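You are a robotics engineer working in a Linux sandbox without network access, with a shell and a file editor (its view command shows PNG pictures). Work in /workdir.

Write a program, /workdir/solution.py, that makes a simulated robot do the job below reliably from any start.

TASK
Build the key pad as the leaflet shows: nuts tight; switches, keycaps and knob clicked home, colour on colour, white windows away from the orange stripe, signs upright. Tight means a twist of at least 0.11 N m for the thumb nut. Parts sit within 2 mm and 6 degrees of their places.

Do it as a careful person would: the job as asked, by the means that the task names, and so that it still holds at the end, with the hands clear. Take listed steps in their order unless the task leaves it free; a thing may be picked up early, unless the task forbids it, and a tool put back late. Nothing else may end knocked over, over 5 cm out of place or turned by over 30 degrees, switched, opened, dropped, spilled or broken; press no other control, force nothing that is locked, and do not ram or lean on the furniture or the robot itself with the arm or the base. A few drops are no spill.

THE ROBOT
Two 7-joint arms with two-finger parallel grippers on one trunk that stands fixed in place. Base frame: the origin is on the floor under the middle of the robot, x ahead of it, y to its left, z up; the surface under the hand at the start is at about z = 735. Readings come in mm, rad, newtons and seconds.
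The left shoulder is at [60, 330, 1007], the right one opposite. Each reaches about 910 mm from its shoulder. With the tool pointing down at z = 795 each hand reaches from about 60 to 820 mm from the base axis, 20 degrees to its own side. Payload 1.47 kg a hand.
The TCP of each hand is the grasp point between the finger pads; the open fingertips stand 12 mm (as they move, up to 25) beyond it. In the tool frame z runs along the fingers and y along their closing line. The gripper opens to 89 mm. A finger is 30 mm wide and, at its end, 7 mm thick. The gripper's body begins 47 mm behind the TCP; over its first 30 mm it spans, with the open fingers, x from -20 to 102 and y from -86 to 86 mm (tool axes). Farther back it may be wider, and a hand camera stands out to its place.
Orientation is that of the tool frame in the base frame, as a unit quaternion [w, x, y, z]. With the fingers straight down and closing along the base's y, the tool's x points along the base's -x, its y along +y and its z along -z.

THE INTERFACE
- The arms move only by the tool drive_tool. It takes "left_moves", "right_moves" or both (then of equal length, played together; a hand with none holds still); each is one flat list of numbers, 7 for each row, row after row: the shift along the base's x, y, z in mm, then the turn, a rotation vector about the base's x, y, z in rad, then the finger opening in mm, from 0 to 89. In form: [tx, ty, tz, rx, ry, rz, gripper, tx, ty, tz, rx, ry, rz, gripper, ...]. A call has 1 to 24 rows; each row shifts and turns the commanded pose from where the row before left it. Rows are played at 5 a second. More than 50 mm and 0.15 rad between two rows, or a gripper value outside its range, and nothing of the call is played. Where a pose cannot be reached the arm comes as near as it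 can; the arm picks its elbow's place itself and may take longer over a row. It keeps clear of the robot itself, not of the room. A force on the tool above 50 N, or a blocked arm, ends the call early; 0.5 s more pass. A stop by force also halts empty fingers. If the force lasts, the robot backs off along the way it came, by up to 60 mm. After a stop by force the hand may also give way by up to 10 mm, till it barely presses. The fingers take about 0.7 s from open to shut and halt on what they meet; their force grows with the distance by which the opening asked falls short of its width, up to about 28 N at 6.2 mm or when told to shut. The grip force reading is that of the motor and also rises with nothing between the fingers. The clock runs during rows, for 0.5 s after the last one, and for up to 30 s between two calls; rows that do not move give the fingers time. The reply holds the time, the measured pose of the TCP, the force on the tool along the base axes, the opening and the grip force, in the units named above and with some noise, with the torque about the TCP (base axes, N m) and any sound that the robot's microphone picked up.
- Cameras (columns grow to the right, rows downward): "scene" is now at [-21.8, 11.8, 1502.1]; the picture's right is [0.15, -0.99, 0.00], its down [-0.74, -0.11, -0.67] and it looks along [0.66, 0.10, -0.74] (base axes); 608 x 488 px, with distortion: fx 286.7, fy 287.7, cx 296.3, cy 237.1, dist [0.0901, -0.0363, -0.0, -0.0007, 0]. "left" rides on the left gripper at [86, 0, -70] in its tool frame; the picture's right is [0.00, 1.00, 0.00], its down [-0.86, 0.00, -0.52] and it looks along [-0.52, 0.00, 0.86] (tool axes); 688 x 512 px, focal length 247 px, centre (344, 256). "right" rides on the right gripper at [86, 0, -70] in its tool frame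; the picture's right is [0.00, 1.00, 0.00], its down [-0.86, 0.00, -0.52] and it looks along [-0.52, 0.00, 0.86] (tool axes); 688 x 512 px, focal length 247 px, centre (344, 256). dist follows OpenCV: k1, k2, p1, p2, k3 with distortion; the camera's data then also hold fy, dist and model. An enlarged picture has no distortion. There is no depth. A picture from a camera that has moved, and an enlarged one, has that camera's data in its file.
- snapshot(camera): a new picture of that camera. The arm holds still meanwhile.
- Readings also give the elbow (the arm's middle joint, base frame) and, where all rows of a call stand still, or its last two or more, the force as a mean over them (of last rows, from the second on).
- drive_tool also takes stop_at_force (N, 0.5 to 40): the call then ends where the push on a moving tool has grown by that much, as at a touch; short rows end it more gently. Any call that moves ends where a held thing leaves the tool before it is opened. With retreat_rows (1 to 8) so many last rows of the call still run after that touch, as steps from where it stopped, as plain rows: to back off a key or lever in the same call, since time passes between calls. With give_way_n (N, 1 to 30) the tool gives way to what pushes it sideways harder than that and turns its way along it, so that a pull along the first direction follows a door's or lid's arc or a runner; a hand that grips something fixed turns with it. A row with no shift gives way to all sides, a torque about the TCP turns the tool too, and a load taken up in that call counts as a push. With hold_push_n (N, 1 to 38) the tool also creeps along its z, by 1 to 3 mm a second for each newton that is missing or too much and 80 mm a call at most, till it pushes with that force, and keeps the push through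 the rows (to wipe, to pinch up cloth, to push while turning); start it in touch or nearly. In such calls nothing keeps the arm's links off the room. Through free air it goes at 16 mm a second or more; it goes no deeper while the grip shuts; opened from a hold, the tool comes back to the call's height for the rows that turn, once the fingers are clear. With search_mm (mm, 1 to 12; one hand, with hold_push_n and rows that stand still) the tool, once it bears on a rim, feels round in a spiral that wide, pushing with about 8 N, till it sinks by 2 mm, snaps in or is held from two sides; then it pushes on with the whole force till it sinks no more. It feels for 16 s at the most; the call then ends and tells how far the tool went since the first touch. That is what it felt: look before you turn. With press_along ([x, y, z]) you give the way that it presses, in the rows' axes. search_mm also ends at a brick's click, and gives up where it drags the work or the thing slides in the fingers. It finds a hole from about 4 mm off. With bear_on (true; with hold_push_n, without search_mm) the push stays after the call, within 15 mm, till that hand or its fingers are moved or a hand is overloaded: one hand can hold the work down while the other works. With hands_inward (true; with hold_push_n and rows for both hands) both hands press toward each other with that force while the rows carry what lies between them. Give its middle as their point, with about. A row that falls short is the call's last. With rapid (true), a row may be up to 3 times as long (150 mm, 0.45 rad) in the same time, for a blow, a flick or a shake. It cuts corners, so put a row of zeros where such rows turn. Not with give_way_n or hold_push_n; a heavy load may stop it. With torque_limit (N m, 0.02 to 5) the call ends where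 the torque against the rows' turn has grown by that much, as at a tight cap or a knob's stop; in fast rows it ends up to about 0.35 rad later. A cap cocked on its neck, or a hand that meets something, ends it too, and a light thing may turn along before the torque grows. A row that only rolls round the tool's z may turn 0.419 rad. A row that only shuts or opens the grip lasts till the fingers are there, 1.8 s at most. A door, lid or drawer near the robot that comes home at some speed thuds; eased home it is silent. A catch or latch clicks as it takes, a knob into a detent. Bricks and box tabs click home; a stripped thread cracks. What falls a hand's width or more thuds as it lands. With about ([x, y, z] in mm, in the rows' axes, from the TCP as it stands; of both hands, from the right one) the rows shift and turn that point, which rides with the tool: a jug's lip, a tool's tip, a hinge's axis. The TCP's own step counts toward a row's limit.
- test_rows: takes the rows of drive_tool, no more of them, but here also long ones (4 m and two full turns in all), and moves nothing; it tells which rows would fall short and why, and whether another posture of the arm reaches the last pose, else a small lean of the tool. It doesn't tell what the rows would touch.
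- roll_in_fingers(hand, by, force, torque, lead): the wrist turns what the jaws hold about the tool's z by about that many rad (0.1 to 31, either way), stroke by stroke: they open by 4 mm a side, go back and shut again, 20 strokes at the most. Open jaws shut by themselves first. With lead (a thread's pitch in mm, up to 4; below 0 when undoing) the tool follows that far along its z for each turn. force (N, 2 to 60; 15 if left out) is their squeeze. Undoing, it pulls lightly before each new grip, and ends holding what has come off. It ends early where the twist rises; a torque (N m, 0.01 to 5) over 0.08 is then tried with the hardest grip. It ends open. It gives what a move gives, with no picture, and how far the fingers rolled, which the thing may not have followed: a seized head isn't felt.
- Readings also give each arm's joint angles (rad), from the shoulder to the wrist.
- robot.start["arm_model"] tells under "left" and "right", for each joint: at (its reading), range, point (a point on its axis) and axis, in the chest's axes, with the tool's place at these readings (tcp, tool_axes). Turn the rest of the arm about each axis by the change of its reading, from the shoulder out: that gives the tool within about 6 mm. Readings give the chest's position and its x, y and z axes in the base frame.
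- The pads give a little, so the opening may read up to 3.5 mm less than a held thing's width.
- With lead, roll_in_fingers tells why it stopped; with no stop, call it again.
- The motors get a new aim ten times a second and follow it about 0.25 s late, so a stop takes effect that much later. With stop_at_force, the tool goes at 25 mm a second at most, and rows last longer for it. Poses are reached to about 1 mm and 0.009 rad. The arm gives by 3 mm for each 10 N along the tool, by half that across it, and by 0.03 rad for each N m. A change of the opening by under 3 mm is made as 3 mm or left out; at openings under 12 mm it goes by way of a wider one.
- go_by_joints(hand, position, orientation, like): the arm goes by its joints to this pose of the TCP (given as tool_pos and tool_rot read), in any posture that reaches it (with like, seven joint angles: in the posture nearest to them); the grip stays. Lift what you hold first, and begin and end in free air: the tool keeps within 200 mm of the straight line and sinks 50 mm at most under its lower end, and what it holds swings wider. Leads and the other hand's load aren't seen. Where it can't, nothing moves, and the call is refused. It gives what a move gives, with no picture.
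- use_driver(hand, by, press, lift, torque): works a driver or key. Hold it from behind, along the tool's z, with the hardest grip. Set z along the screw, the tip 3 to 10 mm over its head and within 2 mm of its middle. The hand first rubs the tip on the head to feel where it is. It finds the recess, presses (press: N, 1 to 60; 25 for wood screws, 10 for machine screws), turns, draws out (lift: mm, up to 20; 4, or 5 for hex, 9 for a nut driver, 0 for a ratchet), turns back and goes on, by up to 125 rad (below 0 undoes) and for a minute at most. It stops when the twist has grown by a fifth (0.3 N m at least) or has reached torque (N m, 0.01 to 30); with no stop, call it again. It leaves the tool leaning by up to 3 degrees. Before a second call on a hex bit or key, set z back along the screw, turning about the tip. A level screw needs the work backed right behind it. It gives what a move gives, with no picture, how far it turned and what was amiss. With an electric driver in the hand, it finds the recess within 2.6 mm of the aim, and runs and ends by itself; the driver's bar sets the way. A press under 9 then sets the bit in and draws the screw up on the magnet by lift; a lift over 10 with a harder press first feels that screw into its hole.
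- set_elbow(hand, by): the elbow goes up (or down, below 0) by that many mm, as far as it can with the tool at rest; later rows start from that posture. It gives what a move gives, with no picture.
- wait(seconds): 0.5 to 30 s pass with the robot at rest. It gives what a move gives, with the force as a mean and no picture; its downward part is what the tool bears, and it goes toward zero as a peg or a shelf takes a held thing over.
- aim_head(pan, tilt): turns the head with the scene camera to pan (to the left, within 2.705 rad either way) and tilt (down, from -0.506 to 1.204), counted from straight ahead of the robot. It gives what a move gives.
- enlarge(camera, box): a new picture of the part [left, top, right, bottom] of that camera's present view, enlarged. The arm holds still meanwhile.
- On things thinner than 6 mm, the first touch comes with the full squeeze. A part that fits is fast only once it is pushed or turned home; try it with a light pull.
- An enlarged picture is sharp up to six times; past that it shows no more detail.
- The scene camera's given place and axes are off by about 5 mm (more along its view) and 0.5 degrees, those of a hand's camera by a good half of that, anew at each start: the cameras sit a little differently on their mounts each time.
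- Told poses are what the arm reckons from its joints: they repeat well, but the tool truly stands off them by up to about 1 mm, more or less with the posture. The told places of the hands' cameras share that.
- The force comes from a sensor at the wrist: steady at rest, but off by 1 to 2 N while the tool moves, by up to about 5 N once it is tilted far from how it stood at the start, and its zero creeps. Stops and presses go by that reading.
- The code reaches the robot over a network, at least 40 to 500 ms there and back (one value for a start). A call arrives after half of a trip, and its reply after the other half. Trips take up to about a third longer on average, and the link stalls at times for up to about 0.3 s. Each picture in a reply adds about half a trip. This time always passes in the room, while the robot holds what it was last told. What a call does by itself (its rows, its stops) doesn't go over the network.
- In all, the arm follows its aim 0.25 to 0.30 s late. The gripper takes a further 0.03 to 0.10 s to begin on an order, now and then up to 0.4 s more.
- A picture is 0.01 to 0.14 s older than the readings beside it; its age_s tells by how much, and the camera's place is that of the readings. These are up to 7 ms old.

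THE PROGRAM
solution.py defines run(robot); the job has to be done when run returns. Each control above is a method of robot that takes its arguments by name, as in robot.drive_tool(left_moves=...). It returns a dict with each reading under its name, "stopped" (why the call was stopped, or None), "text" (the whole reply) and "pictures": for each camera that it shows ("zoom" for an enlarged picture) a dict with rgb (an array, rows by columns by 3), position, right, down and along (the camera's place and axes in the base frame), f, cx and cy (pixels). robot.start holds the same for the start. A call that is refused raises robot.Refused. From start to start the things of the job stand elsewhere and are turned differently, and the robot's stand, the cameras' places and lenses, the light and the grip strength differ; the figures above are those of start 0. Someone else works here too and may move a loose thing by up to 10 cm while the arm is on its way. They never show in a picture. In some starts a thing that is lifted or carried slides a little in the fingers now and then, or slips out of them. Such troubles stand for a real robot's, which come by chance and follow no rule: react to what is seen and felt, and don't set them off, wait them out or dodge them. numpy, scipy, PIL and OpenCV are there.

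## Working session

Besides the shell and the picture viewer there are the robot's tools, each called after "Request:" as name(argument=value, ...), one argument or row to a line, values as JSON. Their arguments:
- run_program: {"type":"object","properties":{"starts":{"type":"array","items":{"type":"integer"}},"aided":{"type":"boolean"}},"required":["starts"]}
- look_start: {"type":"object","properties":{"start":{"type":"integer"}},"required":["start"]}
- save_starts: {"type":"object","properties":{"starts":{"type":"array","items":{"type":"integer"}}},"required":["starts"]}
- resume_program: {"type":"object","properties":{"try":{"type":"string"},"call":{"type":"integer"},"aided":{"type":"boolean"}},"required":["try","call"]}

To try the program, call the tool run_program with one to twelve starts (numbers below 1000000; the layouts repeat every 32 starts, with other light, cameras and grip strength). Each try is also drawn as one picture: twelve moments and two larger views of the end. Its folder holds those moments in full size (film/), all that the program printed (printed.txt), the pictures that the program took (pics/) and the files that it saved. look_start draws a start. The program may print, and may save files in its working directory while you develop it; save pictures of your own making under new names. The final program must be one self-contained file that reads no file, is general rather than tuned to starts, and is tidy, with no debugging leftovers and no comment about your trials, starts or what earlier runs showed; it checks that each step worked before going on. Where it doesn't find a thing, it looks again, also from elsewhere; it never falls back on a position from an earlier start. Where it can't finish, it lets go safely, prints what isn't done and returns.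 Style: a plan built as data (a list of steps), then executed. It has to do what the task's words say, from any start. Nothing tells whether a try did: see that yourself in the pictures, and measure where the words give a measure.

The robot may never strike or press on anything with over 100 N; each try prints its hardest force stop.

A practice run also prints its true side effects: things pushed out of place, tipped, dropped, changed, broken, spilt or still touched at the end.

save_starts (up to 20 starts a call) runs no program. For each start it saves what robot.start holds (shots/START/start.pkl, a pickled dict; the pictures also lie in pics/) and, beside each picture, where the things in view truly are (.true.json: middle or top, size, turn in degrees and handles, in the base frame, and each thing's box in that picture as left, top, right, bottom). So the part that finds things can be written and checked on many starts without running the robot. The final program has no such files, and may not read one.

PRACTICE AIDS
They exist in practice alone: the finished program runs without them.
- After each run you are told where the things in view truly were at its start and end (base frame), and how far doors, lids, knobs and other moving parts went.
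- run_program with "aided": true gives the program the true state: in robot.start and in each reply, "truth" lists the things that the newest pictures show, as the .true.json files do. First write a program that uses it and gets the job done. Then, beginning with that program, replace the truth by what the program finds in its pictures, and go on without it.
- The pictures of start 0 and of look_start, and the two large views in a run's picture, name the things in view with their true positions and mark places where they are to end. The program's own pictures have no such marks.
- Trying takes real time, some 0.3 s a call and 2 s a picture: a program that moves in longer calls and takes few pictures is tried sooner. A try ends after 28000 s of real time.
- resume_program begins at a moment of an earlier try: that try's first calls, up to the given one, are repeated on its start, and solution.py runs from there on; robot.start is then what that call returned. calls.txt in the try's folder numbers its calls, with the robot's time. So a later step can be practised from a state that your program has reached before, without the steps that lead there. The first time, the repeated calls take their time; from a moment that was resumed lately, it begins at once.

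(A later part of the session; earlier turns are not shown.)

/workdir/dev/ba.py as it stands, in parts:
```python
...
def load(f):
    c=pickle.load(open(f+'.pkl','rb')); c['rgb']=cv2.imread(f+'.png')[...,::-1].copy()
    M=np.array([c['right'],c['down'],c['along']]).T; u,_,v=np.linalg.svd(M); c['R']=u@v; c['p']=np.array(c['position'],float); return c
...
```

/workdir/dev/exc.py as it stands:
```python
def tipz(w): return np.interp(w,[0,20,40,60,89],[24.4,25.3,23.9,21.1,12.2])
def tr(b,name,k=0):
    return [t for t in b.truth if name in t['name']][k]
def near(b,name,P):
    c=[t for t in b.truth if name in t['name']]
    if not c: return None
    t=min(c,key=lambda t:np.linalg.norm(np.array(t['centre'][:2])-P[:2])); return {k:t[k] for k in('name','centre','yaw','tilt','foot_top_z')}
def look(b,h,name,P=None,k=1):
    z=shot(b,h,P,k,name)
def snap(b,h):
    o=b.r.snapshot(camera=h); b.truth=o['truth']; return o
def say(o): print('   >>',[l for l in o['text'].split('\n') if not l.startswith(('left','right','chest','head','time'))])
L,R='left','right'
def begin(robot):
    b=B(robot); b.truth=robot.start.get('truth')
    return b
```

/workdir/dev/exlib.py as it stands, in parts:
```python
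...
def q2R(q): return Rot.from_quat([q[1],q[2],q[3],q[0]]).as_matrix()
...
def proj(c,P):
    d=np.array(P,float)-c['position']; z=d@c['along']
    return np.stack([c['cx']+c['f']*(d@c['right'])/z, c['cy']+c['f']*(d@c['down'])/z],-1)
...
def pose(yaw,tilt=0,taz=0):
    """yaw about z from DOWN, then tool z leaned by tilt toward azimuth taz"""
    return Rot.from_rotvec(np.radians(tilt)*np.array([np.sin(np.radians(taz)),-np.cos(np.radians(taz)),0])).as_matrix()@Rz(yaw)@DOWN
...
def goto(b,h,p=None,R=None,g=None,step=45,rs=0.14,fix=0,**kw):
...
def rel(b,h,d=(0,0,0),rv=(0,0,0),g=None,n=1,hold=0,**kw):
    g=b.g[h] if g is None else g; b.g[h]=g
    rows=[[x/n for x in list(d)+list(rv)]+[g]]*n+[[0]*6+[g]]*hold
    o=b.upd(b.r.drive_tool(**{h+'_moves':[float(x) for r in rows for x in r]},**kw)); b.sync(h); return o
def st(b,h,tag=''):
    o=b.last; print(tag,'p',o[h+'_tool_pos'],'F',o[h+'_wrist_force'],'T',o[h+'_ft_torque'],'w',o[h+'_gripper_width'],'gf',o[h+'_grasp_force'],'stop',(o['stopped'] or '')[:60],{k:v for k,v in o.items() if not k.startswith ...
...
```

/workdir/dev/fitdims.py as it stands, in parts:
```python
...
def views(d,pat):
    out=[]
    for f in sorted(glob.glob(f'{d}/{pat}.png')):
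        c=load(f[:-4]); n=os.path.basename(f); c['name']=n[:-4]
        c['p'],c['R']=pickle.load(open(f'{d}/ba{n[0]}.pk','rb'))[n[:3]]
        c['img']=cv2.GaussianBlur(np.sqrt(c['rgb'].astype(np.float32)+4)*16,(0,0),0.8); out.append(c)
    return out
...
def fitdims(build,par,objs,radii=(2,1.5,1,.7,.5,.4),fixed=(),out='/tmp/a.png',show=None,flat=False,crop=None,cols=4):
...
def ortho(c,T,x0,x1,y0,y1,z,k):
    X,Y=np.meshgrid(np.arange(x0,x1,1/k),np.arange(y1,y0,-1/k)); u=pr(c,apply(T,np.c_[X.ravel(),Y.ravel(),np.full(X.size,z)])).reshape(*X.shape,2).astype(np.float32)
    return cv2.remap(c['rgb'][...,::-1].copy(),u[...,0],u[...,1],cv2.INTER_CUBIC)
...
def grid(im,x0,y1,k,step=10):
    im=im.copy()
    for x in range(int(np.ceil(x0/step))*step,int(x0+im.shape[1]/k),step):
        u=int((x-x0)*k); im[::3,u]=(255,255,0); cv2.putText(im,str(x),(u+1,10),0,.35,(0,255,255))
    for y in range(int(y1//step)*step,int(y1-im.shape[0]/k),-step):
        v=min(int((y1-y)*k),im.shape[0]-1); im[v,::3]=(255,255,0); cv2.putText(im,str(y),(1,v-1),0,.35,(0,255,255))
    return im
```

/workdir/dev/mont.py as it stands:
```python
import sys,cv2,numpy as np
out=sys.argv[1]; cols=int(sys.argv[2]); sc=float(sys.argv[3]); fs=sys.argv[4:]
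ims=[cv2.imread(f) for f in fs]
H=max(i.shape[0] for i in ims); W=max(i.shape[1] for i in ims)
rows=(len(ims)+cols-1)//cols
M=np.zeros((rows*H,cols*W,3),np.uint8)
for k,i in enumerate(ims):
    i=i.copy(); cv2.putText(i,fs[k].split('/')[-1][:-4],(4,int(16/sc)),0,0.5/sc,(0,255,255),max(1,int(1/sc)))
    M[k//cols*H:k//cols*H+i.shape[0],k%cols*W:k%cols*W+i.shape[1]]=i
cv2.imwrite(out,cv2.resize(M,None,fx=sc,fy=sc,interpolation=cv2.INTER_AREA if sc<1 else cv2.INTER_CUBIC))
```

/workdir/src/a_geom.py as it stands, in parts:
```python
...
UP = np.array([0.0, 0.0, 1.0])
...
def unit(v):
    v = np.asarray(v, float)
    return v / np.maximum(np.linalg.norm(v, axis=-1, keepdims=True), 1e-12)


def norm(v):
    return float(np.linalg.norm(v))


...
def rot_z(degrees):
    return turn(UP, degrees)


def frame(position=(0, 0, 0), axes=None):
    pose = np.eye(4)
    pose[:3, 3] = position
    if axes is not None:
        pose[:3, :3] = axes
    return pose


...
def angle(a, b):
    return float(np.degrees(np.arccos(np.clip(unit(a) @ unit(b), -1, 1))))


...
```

```bash
cd /workdir; D=$(ls -d runs/* | tail -1); cut -c1-400 $D/printed.txt | head -12;  rm -f /tmp/a.png; python3 dev/mont.py /tmp/a.png 3 0.66 $D/n[2-7].png
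```

```text
[]
nut grip p [554.3, -4.1, 773.8] F [0.1, -0.3, 0.1] T [0.04, 0.04, 0.01] w 18.8 gf 23.4 stop  {'time_s': 75.8}
{'name': 'thumb nut', 'centre': [553.0, 2.0, 805.0], 'yaw': 6.0, 'tilt': 2, 'foot_top_z': [798.0, 811.0]} [553.4  -4.6 833.4]
nut down p [469.9, 68.5, 801.1] F [0.3, 0.0, -0.4] T [0.06, -0.02, -0.01] w 18.4 gf 22.9 stop stopped in row 9 (right hand): the force on the tool changed {'time_s': 84.3}
   >> ["stopped in row 9 (right hand): the force on the tool changed by as much as was asked; the commanded pose now lies on the row's line, as far along as the tool got"]
{'name': 'thumb nut', 'centre': [470.0, 74.0, 772.0], 'yaw': 6.0, 'tilt': 0, 'foot_top_z': [766.0, 778.0]}
{'name': 'thumb nut', 'centre': [470.0, 74.0, 772.0], 'yaw': 6.0, 'tilt': 0, 'foot_top_z': [766.0, 778.0]}
   >> ['fingers rolled: 19.722', 'strokes: 7']
[471.2, 72.9, 794.4] [0.5, -0.5, 0.0] [0.09, 0.08, 0.01] 28.9 149.2
{'name': 'thumb nut', 'centre': [470.0, 74.0, 770.0], 'yaw': -41.0, 'tilt': 0, 'foot_top_z': [764.0, 776.0]}
   >> ['fingers rolled: 17.994', 'strokes: 8', 'stopped: the twist at the wrist rose to the torque asked for']
[471.5, 72.6, 794.9] [0.5, 0.1, 0.2] [-0.01, 0.07, 0.01] 28.9 224.0
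```

View /tmp/a.png

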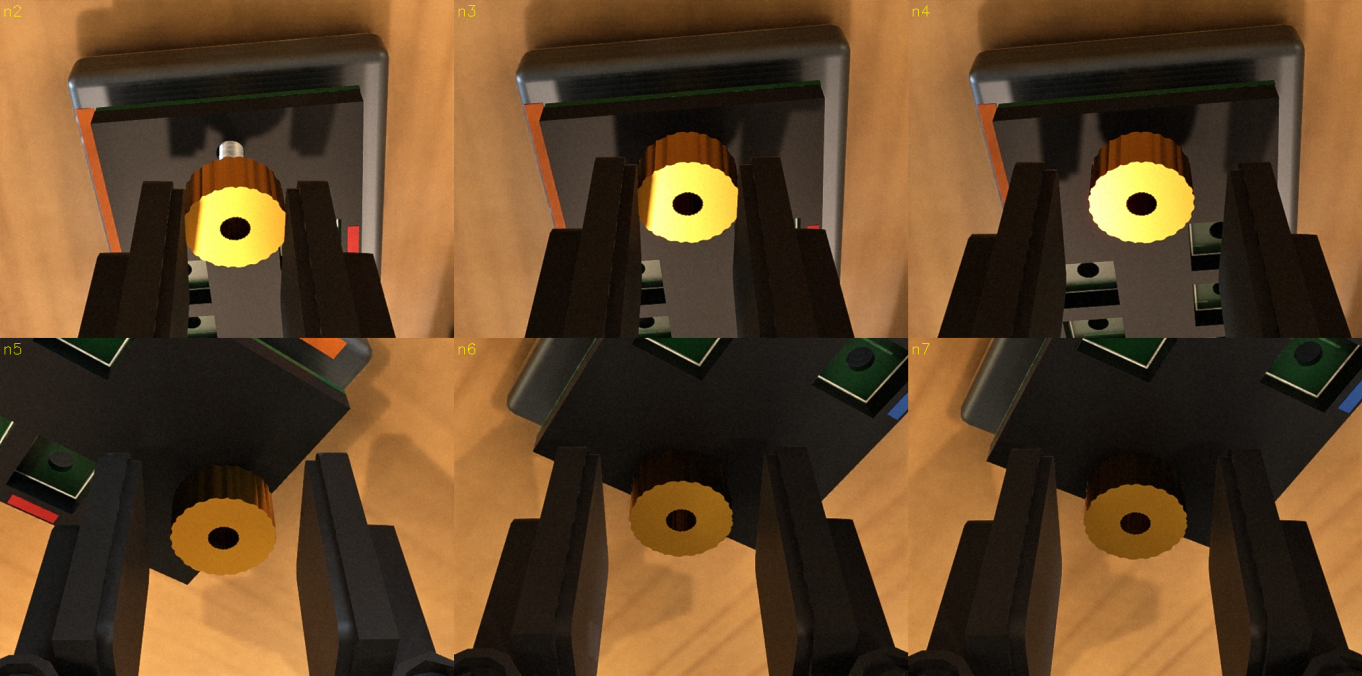

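```bash
cd /workdir
cat > dev/ex9.py <<'E'
def press(b,h,name,P,tag):
    for F in(5,10,15,22,30,38):
        o=rel(b,h,[0,0,-16],n=16,stop_at_force=F); st(b,h,f'{tag} {F}'); snap(b,h); print('    ',near(b,name,P))
        rel(b,h,[0,0,2])
def run(robot):
    o=robot.wait(seconds=0.5); robot.start.update({k:v for k,v in o.items() if k!='pictures'}); b=begin(robot); b.g[R]=29
    rel(b,R,[0,0,60],n=2); goto(b,R,[350,-330,1000],pose(-90))
    goto(b,L,[639,324,850],pose(83),26); goto(b,L,[639,324,777],None,26,fix=1); rel(b,L,g=5); st(b,L,'sw grip')
    rel(b,L,[0,0,60],n=2,hold=2); snap(b,L); t=near(b,'purple key sw',b.p[L]); print(t,b.p[L]); look(b,L,'s1',b.p[L]+[0,0,-24],5)
    P=np.array([454,17,765])
    goto(b,L,[454,17,830],pose(90)); goto(b,L,[454,17,797],fix=1);  look(b,L,'s2',P,5)
    o=rel(b,L,[0,0,-14],n=14,stop_at_force=3); st(b,L,'sw down'); look(b,L,'s3',P,5); snap(b,L); print(near(b,'purple key sw',P))
    rel(b,L,g=24); snap(b,L); print(near(b,'purple key sw',P)); look(b,L,'s4',P,5)
    rel(b,L,[0,0,18]); rel(b,L,g=0); press(b,L,'purple key sw',P,'press')
    rel(b,L,[0,0,20],g=40); look(b,L,'s5',P,5); rel(b,L,[0,0,60],n=2)
    goto(b,L,[350,330,1000])
    goto(b,R,[575,-88,850],pose(32-180),28); goto(b,R,[575,-88,767],None,28,fix=1); rel(b,R,g=5); st(b,R,'cap grip')
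    rel(b,R,[0,0,60],n=2,hold=2); snap(b,R); t=near(b,'purple keycap',b.p[R]); print(t,b.p[R]); look(b,R,'c1',b.p[R]+[0,0,-24],5)
    goto(b,R,[454,17,840],pose(-270)); goto(b,R,[454,17,805],fix=1);  look(b,R,'c2',P+[0,0,8],5)
    o=rel(b,R,[0,0,-14],n=14,stop_at_force=3); st(b,R,'cap down'); look(b,R,'c3',P+[0,0,8],5); snap(b,R); print(near(b,'purple keycap',P))
    rel(b,R,g=26); snap(b,R); print(near(b,'purple keycap',P))
    rel(b,R,[0,0,16]); rel(b,R,g=0); press(b,R,'purple keycap',P,'press')
    rel(b,R,[0,0,20],g=40); look(b,R,'c4',P+[0,0,8],5); rel(b,R,[0,0,60],n=2)
    P=np.array([470,-43,780])
    goto(b,R,[644,-152,850],pose(-95),32); look(b,R,'k0',[644,-152,748],6); goto(b,R,[644,-152,770],None,32,fix=1); rel(b,R,g=10); st(b,R,'knob grip')
    rel(b,R,[0,0,70],n=2,hold=2); snap(b,R); t=near(b,'knob',b.p[R]); print(t,b.p[R])
    goto(b,R,[470,-43,840],pose(-130)); goto(b,R,[470,-43,812],fix=1);  look(b,R,'k2',P,4)
    o=rel(b,R,[0,0,-20],n=20,stop_at_force=3); st(b,R,'knob down'); snap(b,R); print(near(b,'knob',P))
    rel(b,R,g=32); snap(b,R); print(near(b,'knob',P))
    rel(b,R,[0,0,18]); rel(b,R,g=0); press(b,R,'knob',P,'press')
    rel(b,R,[0,0,30],g=40); look(b,R,'k3',P,4); rel(b,R,[0,0,60],n=2)
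E
cat dev/exlib.py dev/exc.py dev/ex9.py > solution.py
```

```text
(no output)
```

Request:
resume_program(
  try="013_start0",
  call=73,
  aided=true,
)

```text
start 0: the program ran to its end; ended at 400 s after 121 calls; force stops 1, the hardest at 52 N; side effects: none; picture: runs/014_start0/film.png
truly, at the start (base frame, mm): key pad base middle [640.0, 139.0, 752.0], turned -95.0 degrees; circuit board middle [744.0, 372.0, 762.0], turned -97.0 degrees; switch plate middle [716.0, -103.0, 753.0], turned -95.0 degrees; thumb nut middle [762.0, 8.0, 741.0], turned -156.0 degrees; thumb nut middle [554.0, 2.0, 745.0], turned 5.0 degrees; red key switch middle [797.0, 413.0, 748.0], turned -55.0 degrees; red keycap middle [615.0, -59.0, 745.0], turned -22.0 degrees; orange key switch middle [686.0, 448.0, 746.0], turned 70.0 degrees; orange keycap middle [555.0, -135.0, 745.0], turned -95.0 degrees; yellow key switch middle [787.0, 320.0, 749.0], turned 115.0 degrees; yellow keycap middle [563.0, -44.0, 745.0], turned -95.0 degrees; green key switch middle [705.0, 503.0, 743.0], turned 145.0 degrees; green keycap middle [614.0, -102.0, 745.0], turned 87.0 degrees; blue key switch middle [681.0, 372.0, 748.0], turned 89.0 degrees; blue keycap middle [611.0, -25.0, 745.0], turned -95.0 degrees; purple key switch middle [639.0, 324.0, 754.0], turned -97.0 degrees
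truly, at the end (base frame, mm): key pad base middle [471.0, 0.0, 752.0], turned -90.0 degrees; circuit board middle [471.0, -1.0, 766.0], turned -90.0 degrees; switch plate middle [470.0, -1.0, 759.0], turned -90.0 degrees; thumb nut middle [470.0, 74.0, 767.0], turned -16.0 degrees; red keycap middle [615.0, -59.0, 745.0], turned -22.0 degrees; orange keycap middle [555.0, -135.0, 745.0], turned -95.0 degrees; yellow key switch middle [786.0, 318.0, 748.0], turned 113.0 degrees; yellow keycap middle [563.0, -44.0, 745.0], turned -95.0 degrees; green keycap middle [614.0, -102.0, 745.0], turned 87.0 degrees; blue keycap middle [611.0, -25.0, 745.0], turned -95.0 degrees; purple key switch middle [454.0, 17.0, 763.0], turned -90.0 degrees; purple keycap middle [469.0, -18.0, 768.0], turned 134.0 degrees; pink keycap middle [598.0, -162.0, 745.0], turned -95.0 degrees; volume knob middle [471.0, -44.0, 773.0], turned -134.0 degrees; keycap tray middle [644.0, -97.0, 743.0], turned -95.0 degrees; switch tray middle [684.0, 379.0, 743.0], turned -97.0 degrees
T [-0.18, 0.33, 0.0] w 0.0 gf 22.4 stop  {'time_s': 343.7}
     {'name': 'purple keycap', 'centre': [469.0, -18.0, 768.0], 'yaw': 134.0, 'tilt': 180, 'foot_top_z': [761.0, 774.0]}
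knob grip p [643.5, -151.5, 770.2] F [0.2, -0.5, 0.2] T [0.1, 0.06, 0.01] w 22.0 gf 28.1 stop  {'time_s': 356.2}
{'name': 'volume knob', 'centre': [643.0, -153.0, 818.0], 'yaw': -95.0, 'tilt': 0, 'foot_top_z': [810.0, 827.0]} [ 643.6 -152.1  840.9]
knob down p [470.6, -42.8, 806.6] F [0.8, -0.5, 0.7] T [0.09, 0.04, 0.02] w 22.0 gf 27.7 stop stopped in row 9 (right hand): the force on the tool changed {'time_s': 365.8}
{'name': 'volume knob', 'centre': [469.0, -43.0, 784.0], 'yaw': -130.0, 'tilt': 0, 'foot_top_z': [776.0, 793.0]}
{'name': 'volume knob', 'centre': [471.0, -44.0, 774.0], 'yaw': -133.0, 'tilt': 0, 'foot_top_z': [765.0, 782.0]}
press 5 p [469.9, -43.2, 808.5] F [0.3, -0.8, 0.6] T [0.14, 0.04, 0.01] w 0.0 gf 21.8 stop  {'time_s': 373.5}
     {'name': 'volume knob', 'centre': [471.0, -44.0, 774.0], 'yaw': -133.0, 'tilt': 0, 'foot_top_z': [765.0, 782.0]}
press 10 p [470.1, -42.5, 806.9] F [0.0, -0.8, 1.0] T [0.09, 0.02, 0.01] w 0.0 gf 22.3 stop stopped in row 10 (right hand): the force on the tool change {'time_s': 377.4}
     {'name': 'volume knob', 'centre': [471.0, -44.0, 774.0], 'yaw': -133.0, 'tilt': 0, 'foot_top_z': [765.0, 782.0]}
press 15 p [470.7, -41.9, 806.9] F [0.1, -0.9, 1.8] T [0.08, 0.06, 0.0] w 0.0 gf 22.0 stop stopped in row 11 (right hand): the force on the tool change {'time_s': 381.6}
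     {'name': 'volume knob', 'centre': [471.0, -44.0, 774.0], 'yaw': -133.0, 'tilt': 0, 'foot_top_z': [765.0, 782.0]}
press 22 p [470.6, -42.6, 807.0] F [-0.2, -0.9, 2.4] T [0.05, 0.04, 0.0] w 0.0 gf 22.3 stop stopped in row 13 (right hand): the force on the tool change {'time_s': 386.1}
     {'name': 'volume knob', 'centre': [471.0, -44.0, 774.0], 'yaw': -134.0, 'tilt': 0, 'foot_top_z': [765.0, 782.0]}
press 30 p [470.3, -42.9, 805.6] F [-9.3, -7.5, 26.6] T [-0.13, 0.3, 0.0] w 0.0 gf 21.8 stop  {'time_s': 391.1, 'heard': 'snap'}
     {'name': 'volume knob', 'centre': [471.0, -44.0, 773.0], 'yaw': -134.0, 'tilt': 0, 'foot_top_z': [764.0, 781.0]}
press 38 p [471.8, -43.5, 805.9] F [-0.3, -1.8, 3.3] T [0.01, 0.05, 0.0] w 0.0 gf 21.8 stop stopped in row 13 (right hand): the force on the tool passed {'time_s': 395.6, 'stops so far': '1, the hardest at 52 N'}
     {'name': 'volume knob', 'centre': [471.0, -44.0, 773.0], 'yaw': -134.0, 'tilt': 0, 'foot_top_z': [764.0, 781.0]}
```

```bash
cd /workdir; D=$(ls -d runs/* | tail -1); sed -e "s/'name': //; s/stopped in row//; s/(left hand): //; s/(right hand): //; s/the force on the tool.*{/{/; s/ T \[[^]]*\]//" $D/printed.txt | cut -c1-200;  rm -f /tmp/a.png; python3 dev/mont.py /tmp/a.png 4 0.5 $D/s[1-5].png $D/c[1-4].png $D/k?.png
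```

```text
sw grip p [638.6, 324.4, 778.0] F [-0.1, -0.1, 0.1] w 14.8 gf 22.6 stop  {'time_s': 250.1}
{'purple key switch', 'centre': [638.0, 324.0, 814.0], 'yaw': -97.0, 'tilt': 0, 'foot_top_z': [805.0, 823.0]} [638.1 324.  837.6]
sw down p [453.7, 16.5, 788.0] F [0.4, 0.1, 0.6] w 14.8 gf 23.7 stop  12 {'time_s': 259.6}
{'purple key switch', 'centre': [454.0, 16.0, 764.0], 'yaw': -90.0, 'tilt': 0, 'foot_top_z': [755.0, 773.0]}
{'purple key switch', 'centre': [454.0, 16.0, 764.0], 'yaw': -90.0, 'tilt': 0, 'foot_top_z': [755.0, 773.0]}
press 5 p [453.9, 16.3, 797.3] F [-0.1, 0.1, 0.6] w 0.0 gf 21.8 stop  13 {'time_s': 267.5}
     {'purple key switch', 'centre': [454.0, 16.0, 764.0], 'yaw': -90.0, 'tilt': 0, 'foot_top_z': [755.0, 773.0]}
press 10 p [453.8, 16.7, 796.2] F [-0.3, 0.1, 1.0] w 0.0 gf 22.4 stop  9 {'time_s': 271.1, 'heard': 'snap'}
     {'purple key switch', 'centre': [454.0, 17.0, 763.0], 'yaw': -90.0, 'tilt': 0, 'foot_top_z': [754.0, 772.0]}
press 15 p [453.1, 16.4, 795.9] F [-0.4, 0.4, 1.2] w 0.0 gf 21.7 stop  10 {'time_s': 275.0}
     {'purple key switch', 'centre': [454.0, 17.0, 763.0], 'yaw': -90.0, 'tilt': 0, 'foot_top_z': [754.0, 772.0]}
press 22 p [453.2, 16.4, 796.0] F [-0.8, 0.5, 2.3] w 0.0 gf 22.1 stop  13 {'time_s': 279.4}
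     {'purple key switch', 'centre': [454.0, 17.0, 763.0], 'yaw': -90.0, 'tilt': 0, 'foot_top_z': [754.0, 772.0]}
press 30 p [453.4, 16.2, 796.2] F [-1.2, 1.0, 2.8] w 0.0 gf 22.1 stop  16 {'time_s': 284.6}
     {'purple key switch', 'centre': [454.0, 17.0, 763.0], 'yaw': -90.0, 'tilt': 0, 'foot_top_z': [754.0, 772.0]}
press 38 p [453.7, 16.2, 795.4] F [-12.0, 7.3, 30.2] w 0.0 gf 22.0 stop  {'time_s': 289.6}
     {'purple key switch', 'centre': [454.0, 16.0, 763.0], 'yaw': -90.0, 'tilt': 0, 'foot_top_z': [754.0, 772.0]}
cap grip p [574.8, -86.9, 767.0] F [0.5, -0.4, 0.7] w 18.1 gf 27.9 stop  {'time_s': 302.7}
{'purple keycap', 'centre': [574.0, -87.0, 805.0], 'yaw': 33.0, 'tilt': 0, 'foot_top_z': [799.0, 811.0]} [575.  -87.3 827. ]
cap down p [454.3, 17.3, 798.0] F [0.6, -0.5, 0.5] w 18.1 gf 28.3 stop  9 {'time_s': 313.4}
{'purple keycap', 'centre': [453.0, 18.0, 776.0], 'yaw': -90.0, 'tilt': 0, 'foot_top_z': [770.0, 782.0]}
{'purple keycap', 'centre': [458.0, 17.0, 777.0], 'yaw': -82.0, 'tilt': 6, 'foot_top_z': [769.0, 784.0]}
press 5 p [454.0, 17.4, 798.3] F [0.5, 0.0, 0.5] w 0.0 gf 22.6 stop  {'time_s': 321.4}
     {'purple keycap', 'centre': [469.0, -18.0, 768.0], 'yaw': 134.0, 'tilt': 180, 'foot_top_z': [761.0, 774.0]}
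press 10 p [454.0, 17.5, 796.5] F [-0.2, -0.7, 1.3] w 0.0 gf 23.1 stop  10 {'time_s': 325.2}
     {'purple keycap', 'centre': [469.0, -18.0, 768.0], 'yaw': 134.0, 'tilt': 180, 'foot_top_z': [761.0, 774.0]}
press 15 p [453.7, 17.7, 796.6] F [-0.3, -1.0, 1.8] w 0.0 gf 22.7 stop  10 {'time_s': 329.1}
     {'purple keycap', 'centre': [469.0, -18.0, 768.0], 'yaw': 134.0, 'tilt': 180, 'foot_top_z': [761.0, 774.0]}
press 22 p [453.8, 17.4, 796.7] F [0.0, -0.7, 1.8] w 0.0 gf 22.9 stop  13 {'time_s': 333.5}
     {'purple keycap', 'centre': [469.0, -18.0, 768.0], 'yaw': 134.0, 'tilt': 180, 'foot_top_z': [761.0, 774.0]}
press 30 p [454.1, 18.0, 796.7] F [-0.8, -1.2, 3.1] w 0.0 gf 21.7 stop  16 {'time_s': 338.7}
     {'purple keycap', 'centre': [469.0, -18.0, 768.0], 'yaw': 134.0, 'tilt': 180, 'foot_top_z': [761.0, 774.0]}
press 38 p [454.2, 17.8, 796.1] F [-12.4, -8.2, 30.3] w 0.0 gf 22.4 stop  {'time_s': 343.7}
     {'purple keycap', 'centre': [469.0, -18.0, 768.0], 'yaw': 134.0, 'tilt': 180, 'foot_top_z': [761.0, 774.0]}
knob grip p [643.5, -151.5, 770.2] F [0.2, -0.5, 0.2] w 22.0 gf 28.1 stop  {'time_s': 356.2}
{'volume knob', 'centre': [643.0, -153.0, 818.0], 'yaw': -95.0, 'tilt': 0, 'foot_top_z': [810.0, 827.0]} [ 643.6 -152.1  840.9]
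knob down p [470.6, -42.8, 806.6] F [0.8, -0.5, 0.7] w 22.0 gf 27.7 stop  9 {'time_s': 365.8}
{'volume knob', 'centre': [469.0, -43.0, 784.0], 'yaw': -130.0, 'tilt': 0, 'foot_top_z': [776.0, 793.0]}
{'volume knob', 'centre': [471.0, -44.0, 774.0], 'yaw': -133.0, 'tilt': 0, 'foot_top_z': [765.0, 782.0]}
press 5 p [469.9, -43.2, 808.5] F [0.3, -0.8, 0.6] w 0.0 gf 21.8 stop  {'time_s': 373.5}
     {'volume knob', 'centre': [471.0, -44.0, 774.0], 'yaw': -133.0, 'tilt': 0, 'foot_top_z': [765.0, 782.0]}
press 10 p [470.1, -42.5, 806.9] F [0.0, -0.8, 1.0] w 0.0 gf 22.3 stop  10 {'time_s': 377.4}
     {'volume knob', 'centre': [471.0, -44.0, 774.0], 'yaw': -133.0, 'tilt': 0, 'foot_top_z': [765.0, 782.0]}
press 15 p [470.7, -41.9, 806.9] F [0.1, -0.9, 1.8] w 0.0 gf 22.0 stop  11 {'time_s': 381.6}
     {'volume knob', 'centre': [471.0, -44.0, 774.0], 'yaw': -133.0, 'tilt': 0, 'foot_top_z': [765.0, 782.0]}
press 22 p [470.6, -42.6, 807.0] F [-0.2, -0.9, 2.4] w 0.0 gf 22.3 stop  13 {'time_s': 386.1}
     {'volume knob', 'centre': [471.0, -44.0, 774.0], 'yaw': -134.0, 'tilt': 0, 'foot_top_z': [765.0, 782.0]}
press 30 p [470.3, -42.9, 805.6] F [-9.3, -7.5, 26.6] w 0.0 gf 21.8 stop  {'time_s': 391.1, 'heard': 'snap'}
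     {'volume knob', 'centre': [471.0, -44.0, 773.0], 'yaw': -134.0, 'tilt': 0, 'foot_top_z': [764.0, 781.0]}
press 38 p [471.8, -43.5, 805.9] F [-0.3, -1.8, 3.3] w 0.0 gf 21.8 stop  13 {'time_s': 395.6, 'stops so far': '1, the hardest at 52 N'}
     {'volume knob', 'centre': [471.0, -44.0, 773.0], 'yaw': -134.0, 'tilt': 0, 'foot_top_z': [764.0, 781.0]}
```

View /tmp/a.png

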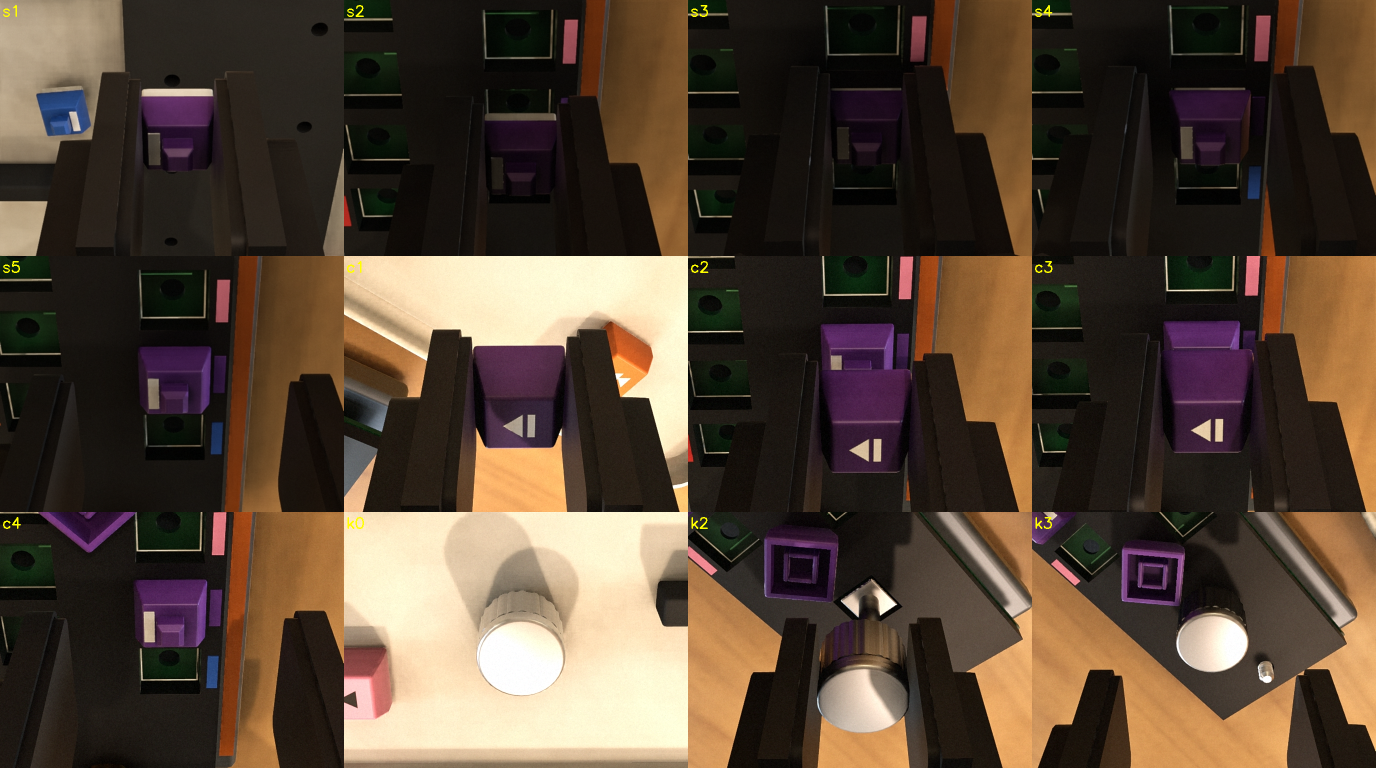

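```bash
cd /workdir
cat > /tmp/t.py <<'E'
exec(open('/workdir/dev/fitdims.py').read())
V=views('runs/007_start0','L0*a')+views('runs/007_start0','L1*a')+views('runs/007_start0','R0*a')
for c in V: print(c['name'],c['p'].round(),c['R'][:,2].round(2))
ims=[]
for s in [0,1,2,4,5,6,10,13,14,15]:
    st=pickle.load(open(f'shots/{s}/start.pkl','rb')); c=st['pictures']['scene']
    X,Y=np.meshgrid(np.arange(1250,150,-3.),np.arange(900,-600,-3.),indexing='ij'); P=np.stack([X,Y,0*X+735],-1)-c['position']
    Q=np.stack([P@c['right'],P@c['down'],P@c['along']],-1).reshape(-1,3)
    u=cv2.projectPoints(Q,np.zeros(3),np.zeros(3),np.array([[c['f'],0,c['cx']],[0,c['fy'],c['cy']],[0,0,1]]),np.array(c['dist'],float))[0].reshape(*X.shape,2).astype(np.float32)
    im=cv2.remap(c['rgb'][...,::-1].copy(),u[...,0],u[...,1],1)
    for x in(300,400,500): im[int((1250-x)/3),::3]=(0,255,0)
    im[::3,300]=(0,255,0); cv2.putText(im,str(s),(5,20),0,.7,(0,255,255),2); ims.append(im)
ims+=[ims[0]*0]*2
cv2.imwrite('/tmp/a.png',np.vstack([np.hstack(ims[i:i+3]) for i in range(0,12,3)]))
E
rm -f /tmp/a.png; python3 /tmp/t.py
```

```text
L00a [570. 124. 937.] [ 0.51  0.1  -0.86]
L01a [605.  77. 936.] [ 0.26  0.46 -0.85]
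L02a [640.   9. 902.] [-0.    0.78 -0.62]
L03a [641. 135. 947.] [-0.    0.2  -0.98]
L04a [691.  89. 938.] [-0.37  0.36 -0.86]
L05a [712. 140. 935.] [-0.52 -0.01 -0.85]
L06a [627. 140. 949.] [-0.11 -0.   -0.99]
L07a [690. 189. 935.] [-0.37 -0.36 -0.85]
L08a [638. 270. 902.] [ 0.   -0.78 -0.62]
L09a [638. 142. 950.] [ 0.   -0.19 -0.98]
L10a [589. 187. 938.] [ 0.37 -0.36 -0.86]
L11a [642. 426. 923.] [ 0.37 -0.37 -0.85]
L12a [688. 385. 937.] [ 0.   -0.2  -0.98]
L13a [694. 381. 937.] [-0.2  -0.   -0.98]
L14a [690. 377. 937.] [-0.    0.2  -0.98]
L15a [606. 330. 910.] [ 0.57  0.34 -0.75]
R00a [582. -81. 923.] [ 0.52  0.   -0.86]
R01a [616. -22. 924.] [ 0.26 -0.44 -0.86]
R02a [649. -77. 936.] [ 0.   -0.19 -0.98]
R03a [654. -79. 936.] [-0.19  0.   -0.98]
R04a [651. -83. 935.] [-0.    0.2  -0.98]
R05a [ 617. -140.  922.] [ 0.26  0.45 -0.86]
```

View /tmp/a.png

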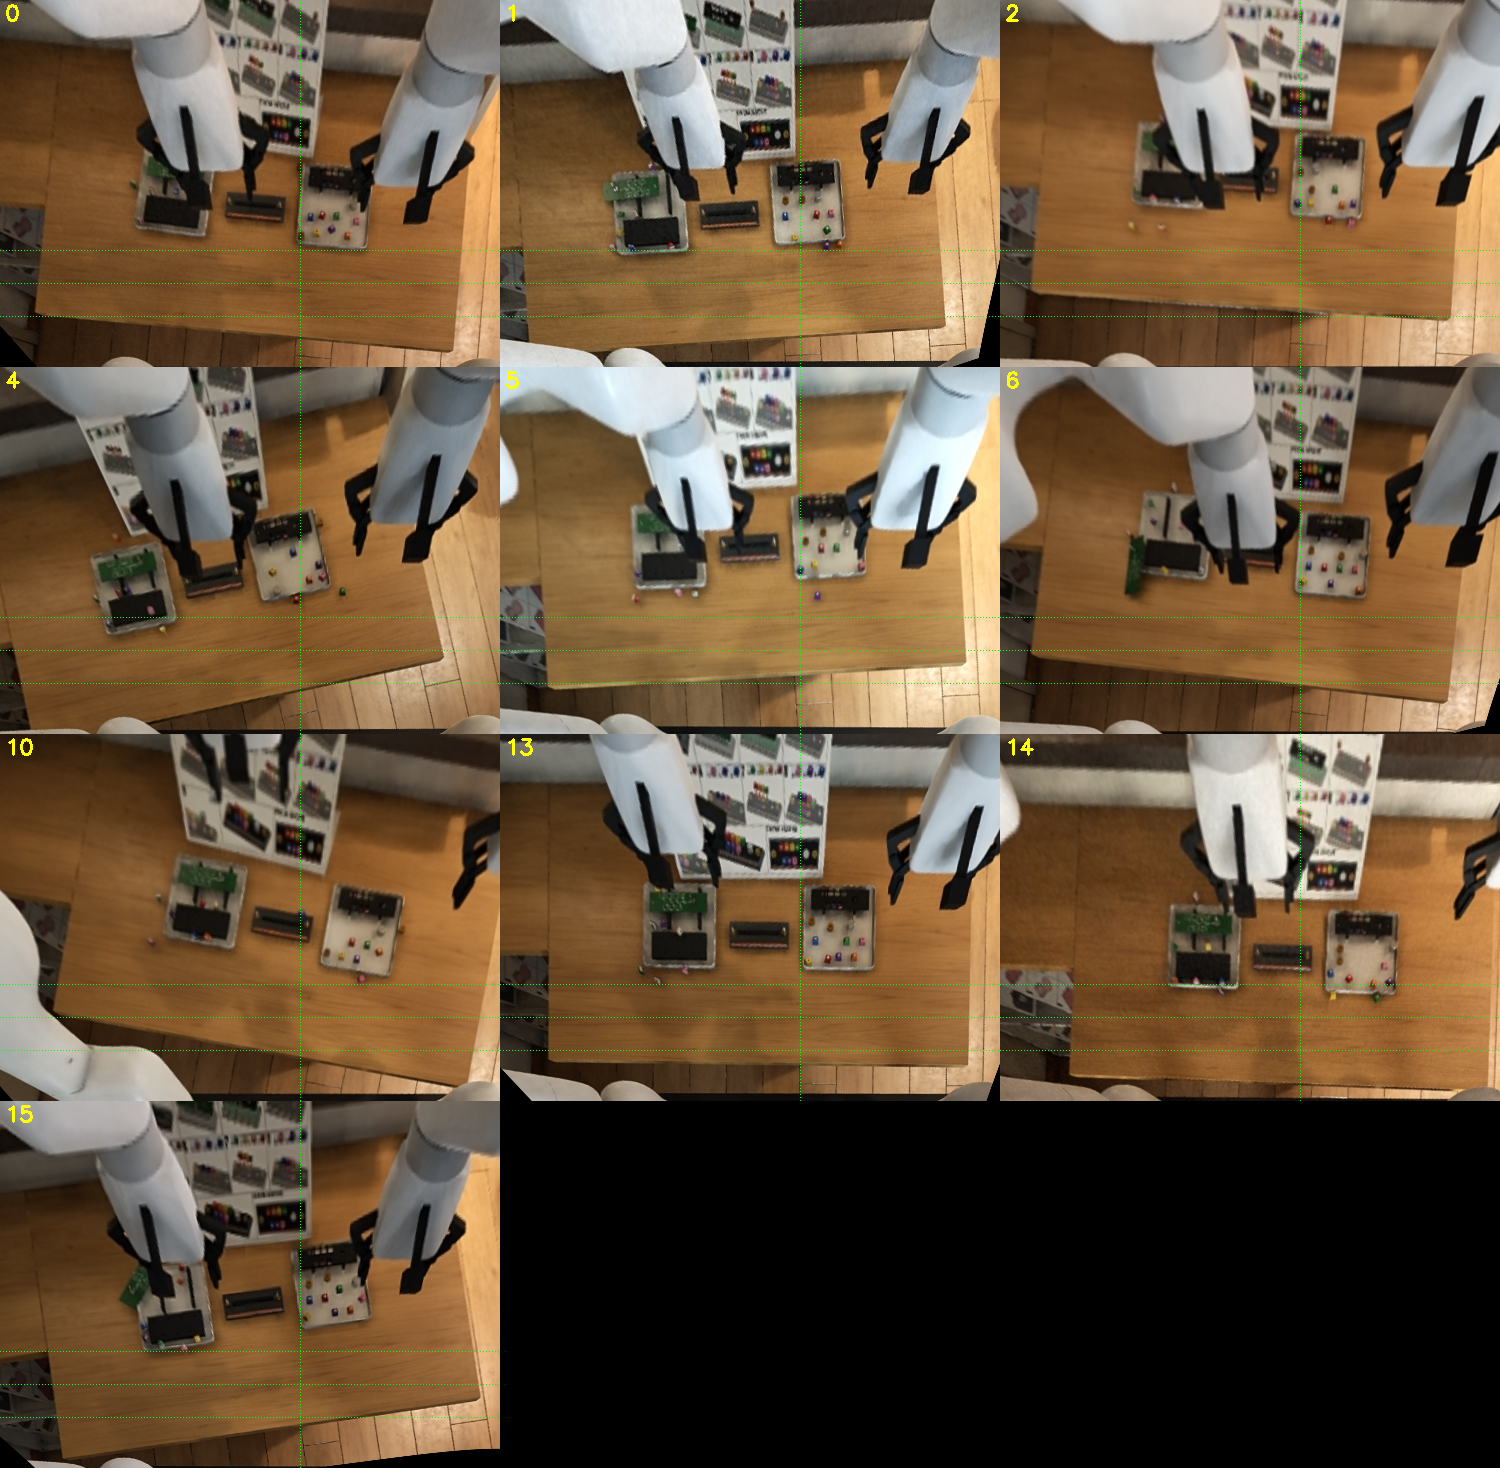

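```bash
cd /workdir; rm -f /tmp/a.png; python3 dev/mont.py /tmp/a.png 2 1 runs/010_start13/L00a.png runs/010_start13/L03a.png runs/010_start13/R01a.png runs/007_start0/L08a.png
```

```text
(no output)
```

View /tmp/a.png

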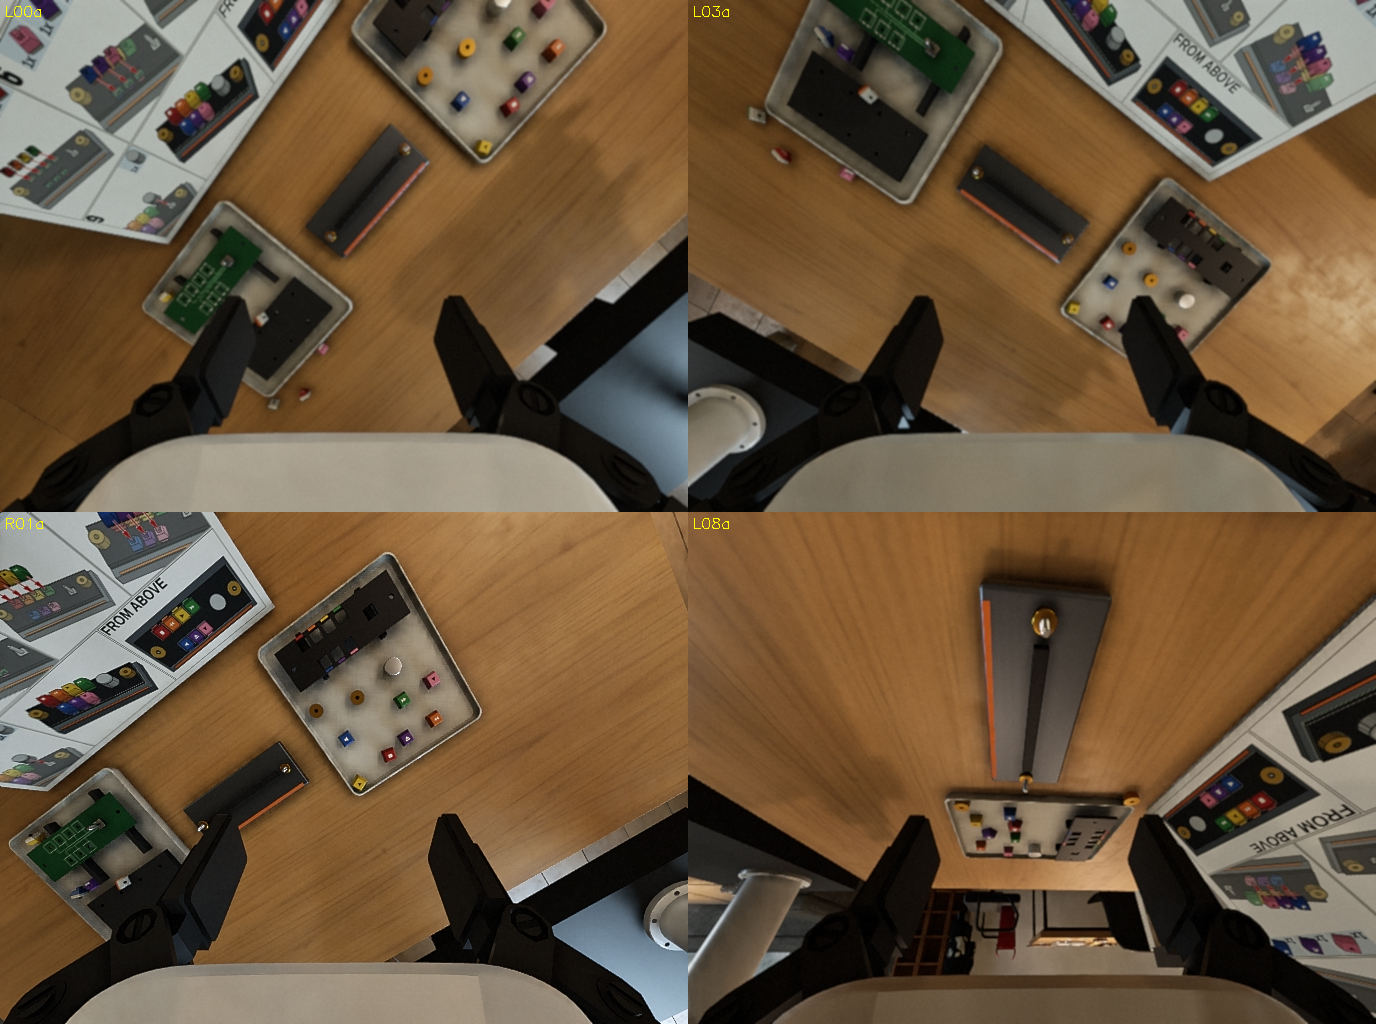

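```bash
cd /workdir; cat > /tmp/t.py <<'E'
exec(open('/workdir/dev/fitdims.py').read())
d='runs/010_start13'; V={c['name']:c for c in views(d,'[LR]0[0-3]a')}
def ray(c,u): return unit(c['R']@[(u[0]+.5-c['cx'])/c['f'],(u[1]+.5-c['cy'])/c['f'],1])
def hit(c,u,z=735): r=ray(c,u); return c['p']+r*(z-c['p'][2])/r[2]
def tri(obs):
    A=np.zeros((3,3));b=np.zeros(3)
    for n,u in obs: r=ray(V[n],u); M=np.eye(3)-np.outer(r,r); A+=M; b+=M@V[n]['p']
    return np.linalg.solve(A,b)
a=tri([('L00a',(167,243)),('R01a',(47,279))]); b=tri([('L03a',(522,179)),('R01a',(274,95))]); print(a,b,norm(a-b),hit(V['L00a'],(167,243)),hit(V['R01a'],(274,95)))
ex=unit(b-a)
for n,u,p in(('L00a',(0,212),a),('L03a',(688,93),b),('R01a',(214,0),b)):
    r=ray(V[n],u); q=V[n]['p']+r*((p-V[n]['p'])@ex)/(r@ex); print(q,angle(q-p,UP))
st=pickle.load(open('shots/0/start.pkl','rb')); c=st['pictures']['scene']
def sr(u):
    x=cv2.undistortPoints(np.array([[u]],float),np.array([[c['f'],0,c['cx']],[0,c['fy'],c['cy']],[0,0,1]]),np.array(c['dist'],float))[0,0]
    return np.array(c['right'])*x[0]+np.array(c['down'])*x[1]+c['along']
P=np.array(c['position']); r=sr((342,212)); br=P+r*(735-P[2])/r[2]; print(br)
for lean in(20,25,30):
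    n=rot_z(-5)@np.array([-np.cos(np.radians(lean)),0,np.sin(np.radians(lean))])
    for u in((278,123),(357,134)): r=sr(u); q=P+r*((br-P)@n)/(r@n); print(lean,q,norm(q-br))
for s in [0,1,2,4,5,6,10,13,14,15]:
    st=pickle.load(open(f'shots/{s}/start.pkl','rb'))
    for h in('left','right'):
        c=st['pictures'][h]; R=q2R(st[h+'_tool_rot']); print(s,h,R.T@(np.array(c['position'])-st[h+'_tool_pos']),R.T@c['along'],R.T@c['right'],c['f'],c['cx'],c['cy'],c.get('dist'))
E
python3 /tmp/t.py
```

```text
[797.49 352.26 740.09] [800.35 -65.58 739.34] 417.8506777911067 [800.17 355.22 735.  ] [801.38 -65.72 735.  ]
[869.63 352.52 864.5 ] 30.107003463885558
[868.07 -65.35 865.08] 28.308433213261925
[830.31 -65.58 849.9 ] 15.162556887237464
[813.42 -44.55 735.  ]
20 [ 936.48  218.   1008.95] 398.90121488384233
20 [ 910.37  -57.67 1003.5 ] 285.767652428991
25 [959.51 222.96 997.1 ] 401.98771666026806
25 [932.32 -59.3  991.76] 283.33730364370626
30 [982.34 227.87 985.34] 406.7165406540522
30 [954.06 -60.92 980.13] 283.08391784574485
0 left [ 85.7  -0.2 -70.2] [-0.52  0.    0.86] [ 0.  1. -0.] 247.4 344.0 256.0 None
0 right [ 85.9    0.17 -70.4 ] [-0.52  0.    0.86] [-0.  1. -0.] 247.4 344.0 256.0 None
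1 left [ 85.8   0.3 -70. ] [-0.52 -0.    0.86] [-0.  1.  0.] 247.4 344.0 256.0 None
1 right [ 85.84  -0.44 -70.33] [-0.52 -0.    0.86] [-0.  1.  0.] 247.4 344.0 256.0 None
2 left [ 85.64  -0.1  -69.73] [-0.52  0.    0.86] [0. 1. 0.] 247.4 344.0 256.0 None
2 right [ 86.1   -0.13 -70.2 ] [-0.52  0.    0.86] [0. 1. 0.] 247.4 344.0 256.0 None
4 left [ 85.76   0.16 -70.37] [-0.52 -0.    0.86] [0. 1. 0.] 247.4 344.0 256.0 None
4 right [ 85.6  -0.1 -70.3] [-0.52  0.    0.86] [0. 1. 0.] 247.4 344.0 256.0 None
5 left [ 86.     0.17 -70.1 ] [-0.52 -0.    0.86] [-0.  1.  0.] 247.4 344.0 256.0 None
5 right [ 85.9  -0.6 -70.2] [-0.52  0.    0.86] [ 0.  1. -0.] 247.4 344.0 256.0 None
6 left [ 86.1   0.  -70.1] [-0.52  0.    0.86] [ 0.  1. -0.] 247.4 344.0 256.0 None
6 right [ 85.7  -0.2 -70.2] [-0.52  0.    0.86] [ 0.  1. -0.] 247.4 344.0 256.0 None
10 left [ 85.8   0.2 -69.7] [-0.52 -0.    0.86] [-0.  1. -0.] 247.4 344.0 256.0 None
10 right [ 85.6  -0.3 -70.5] [-0.52 -0.    0.86] [-0.  1.  0.] 247.4 344.0 256.0 None
13 left [ 85.5   0.1 -70.1] [-0.52 -0.    0.86] [-0.  1.  0.] 247.4 344.0 256.0 None
13 right [ 86.   -0.1 -70.1] [-0.52 -0.    0.86] [-0.  1.  0.] 247.4 344.0 256.0 None
14 left [ 85.9   0.1 -69.9] [-0.52  0.    0.86] [-0.  1. -0.] 247.4 344.0 256.0 None
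14 right [ 85.7   -0.51 -70.2 ] [-0.52  0.    0.86] [ 0.  1. -0.] 247.4 344.0 256.0 None
15 left [ 86.04   0.34 -69.93] [-0.52 -0.    0.86] [-0.  1.  0.] 247.4 344.0 256.0 None
15 right [ 85.8    0.07 -70.3 ] [-0.52 -0.    0.86] [-0.  1.  0.] 247.4 344.0 256.0 None
```

```bash
cd /workdir; cat > /tmp/t.py <<'E'
exec(open('/workdir/dev/fitdims.py').read())
d='runs/007_start0'; V={c['name']:c for c in views(d,'[LR][01][0-5]a')}
TL=frame([684,379,735],rot_z(-97)); TR=frame([644,-97,735],rot_z(-95))
ims=[]
for n,T in(('L13a',TL),('R03a',TR)):
    ims.append(grid(ortho(V[n],T,-115,115,-130,130,16,3),-115,130,3,20))
cv2.imwrite('/tmp/a.png',np.hstack(ims))
E
rm -f /tmp/a.png; python3 /tmp/t.py
```

```text
(no output)
```

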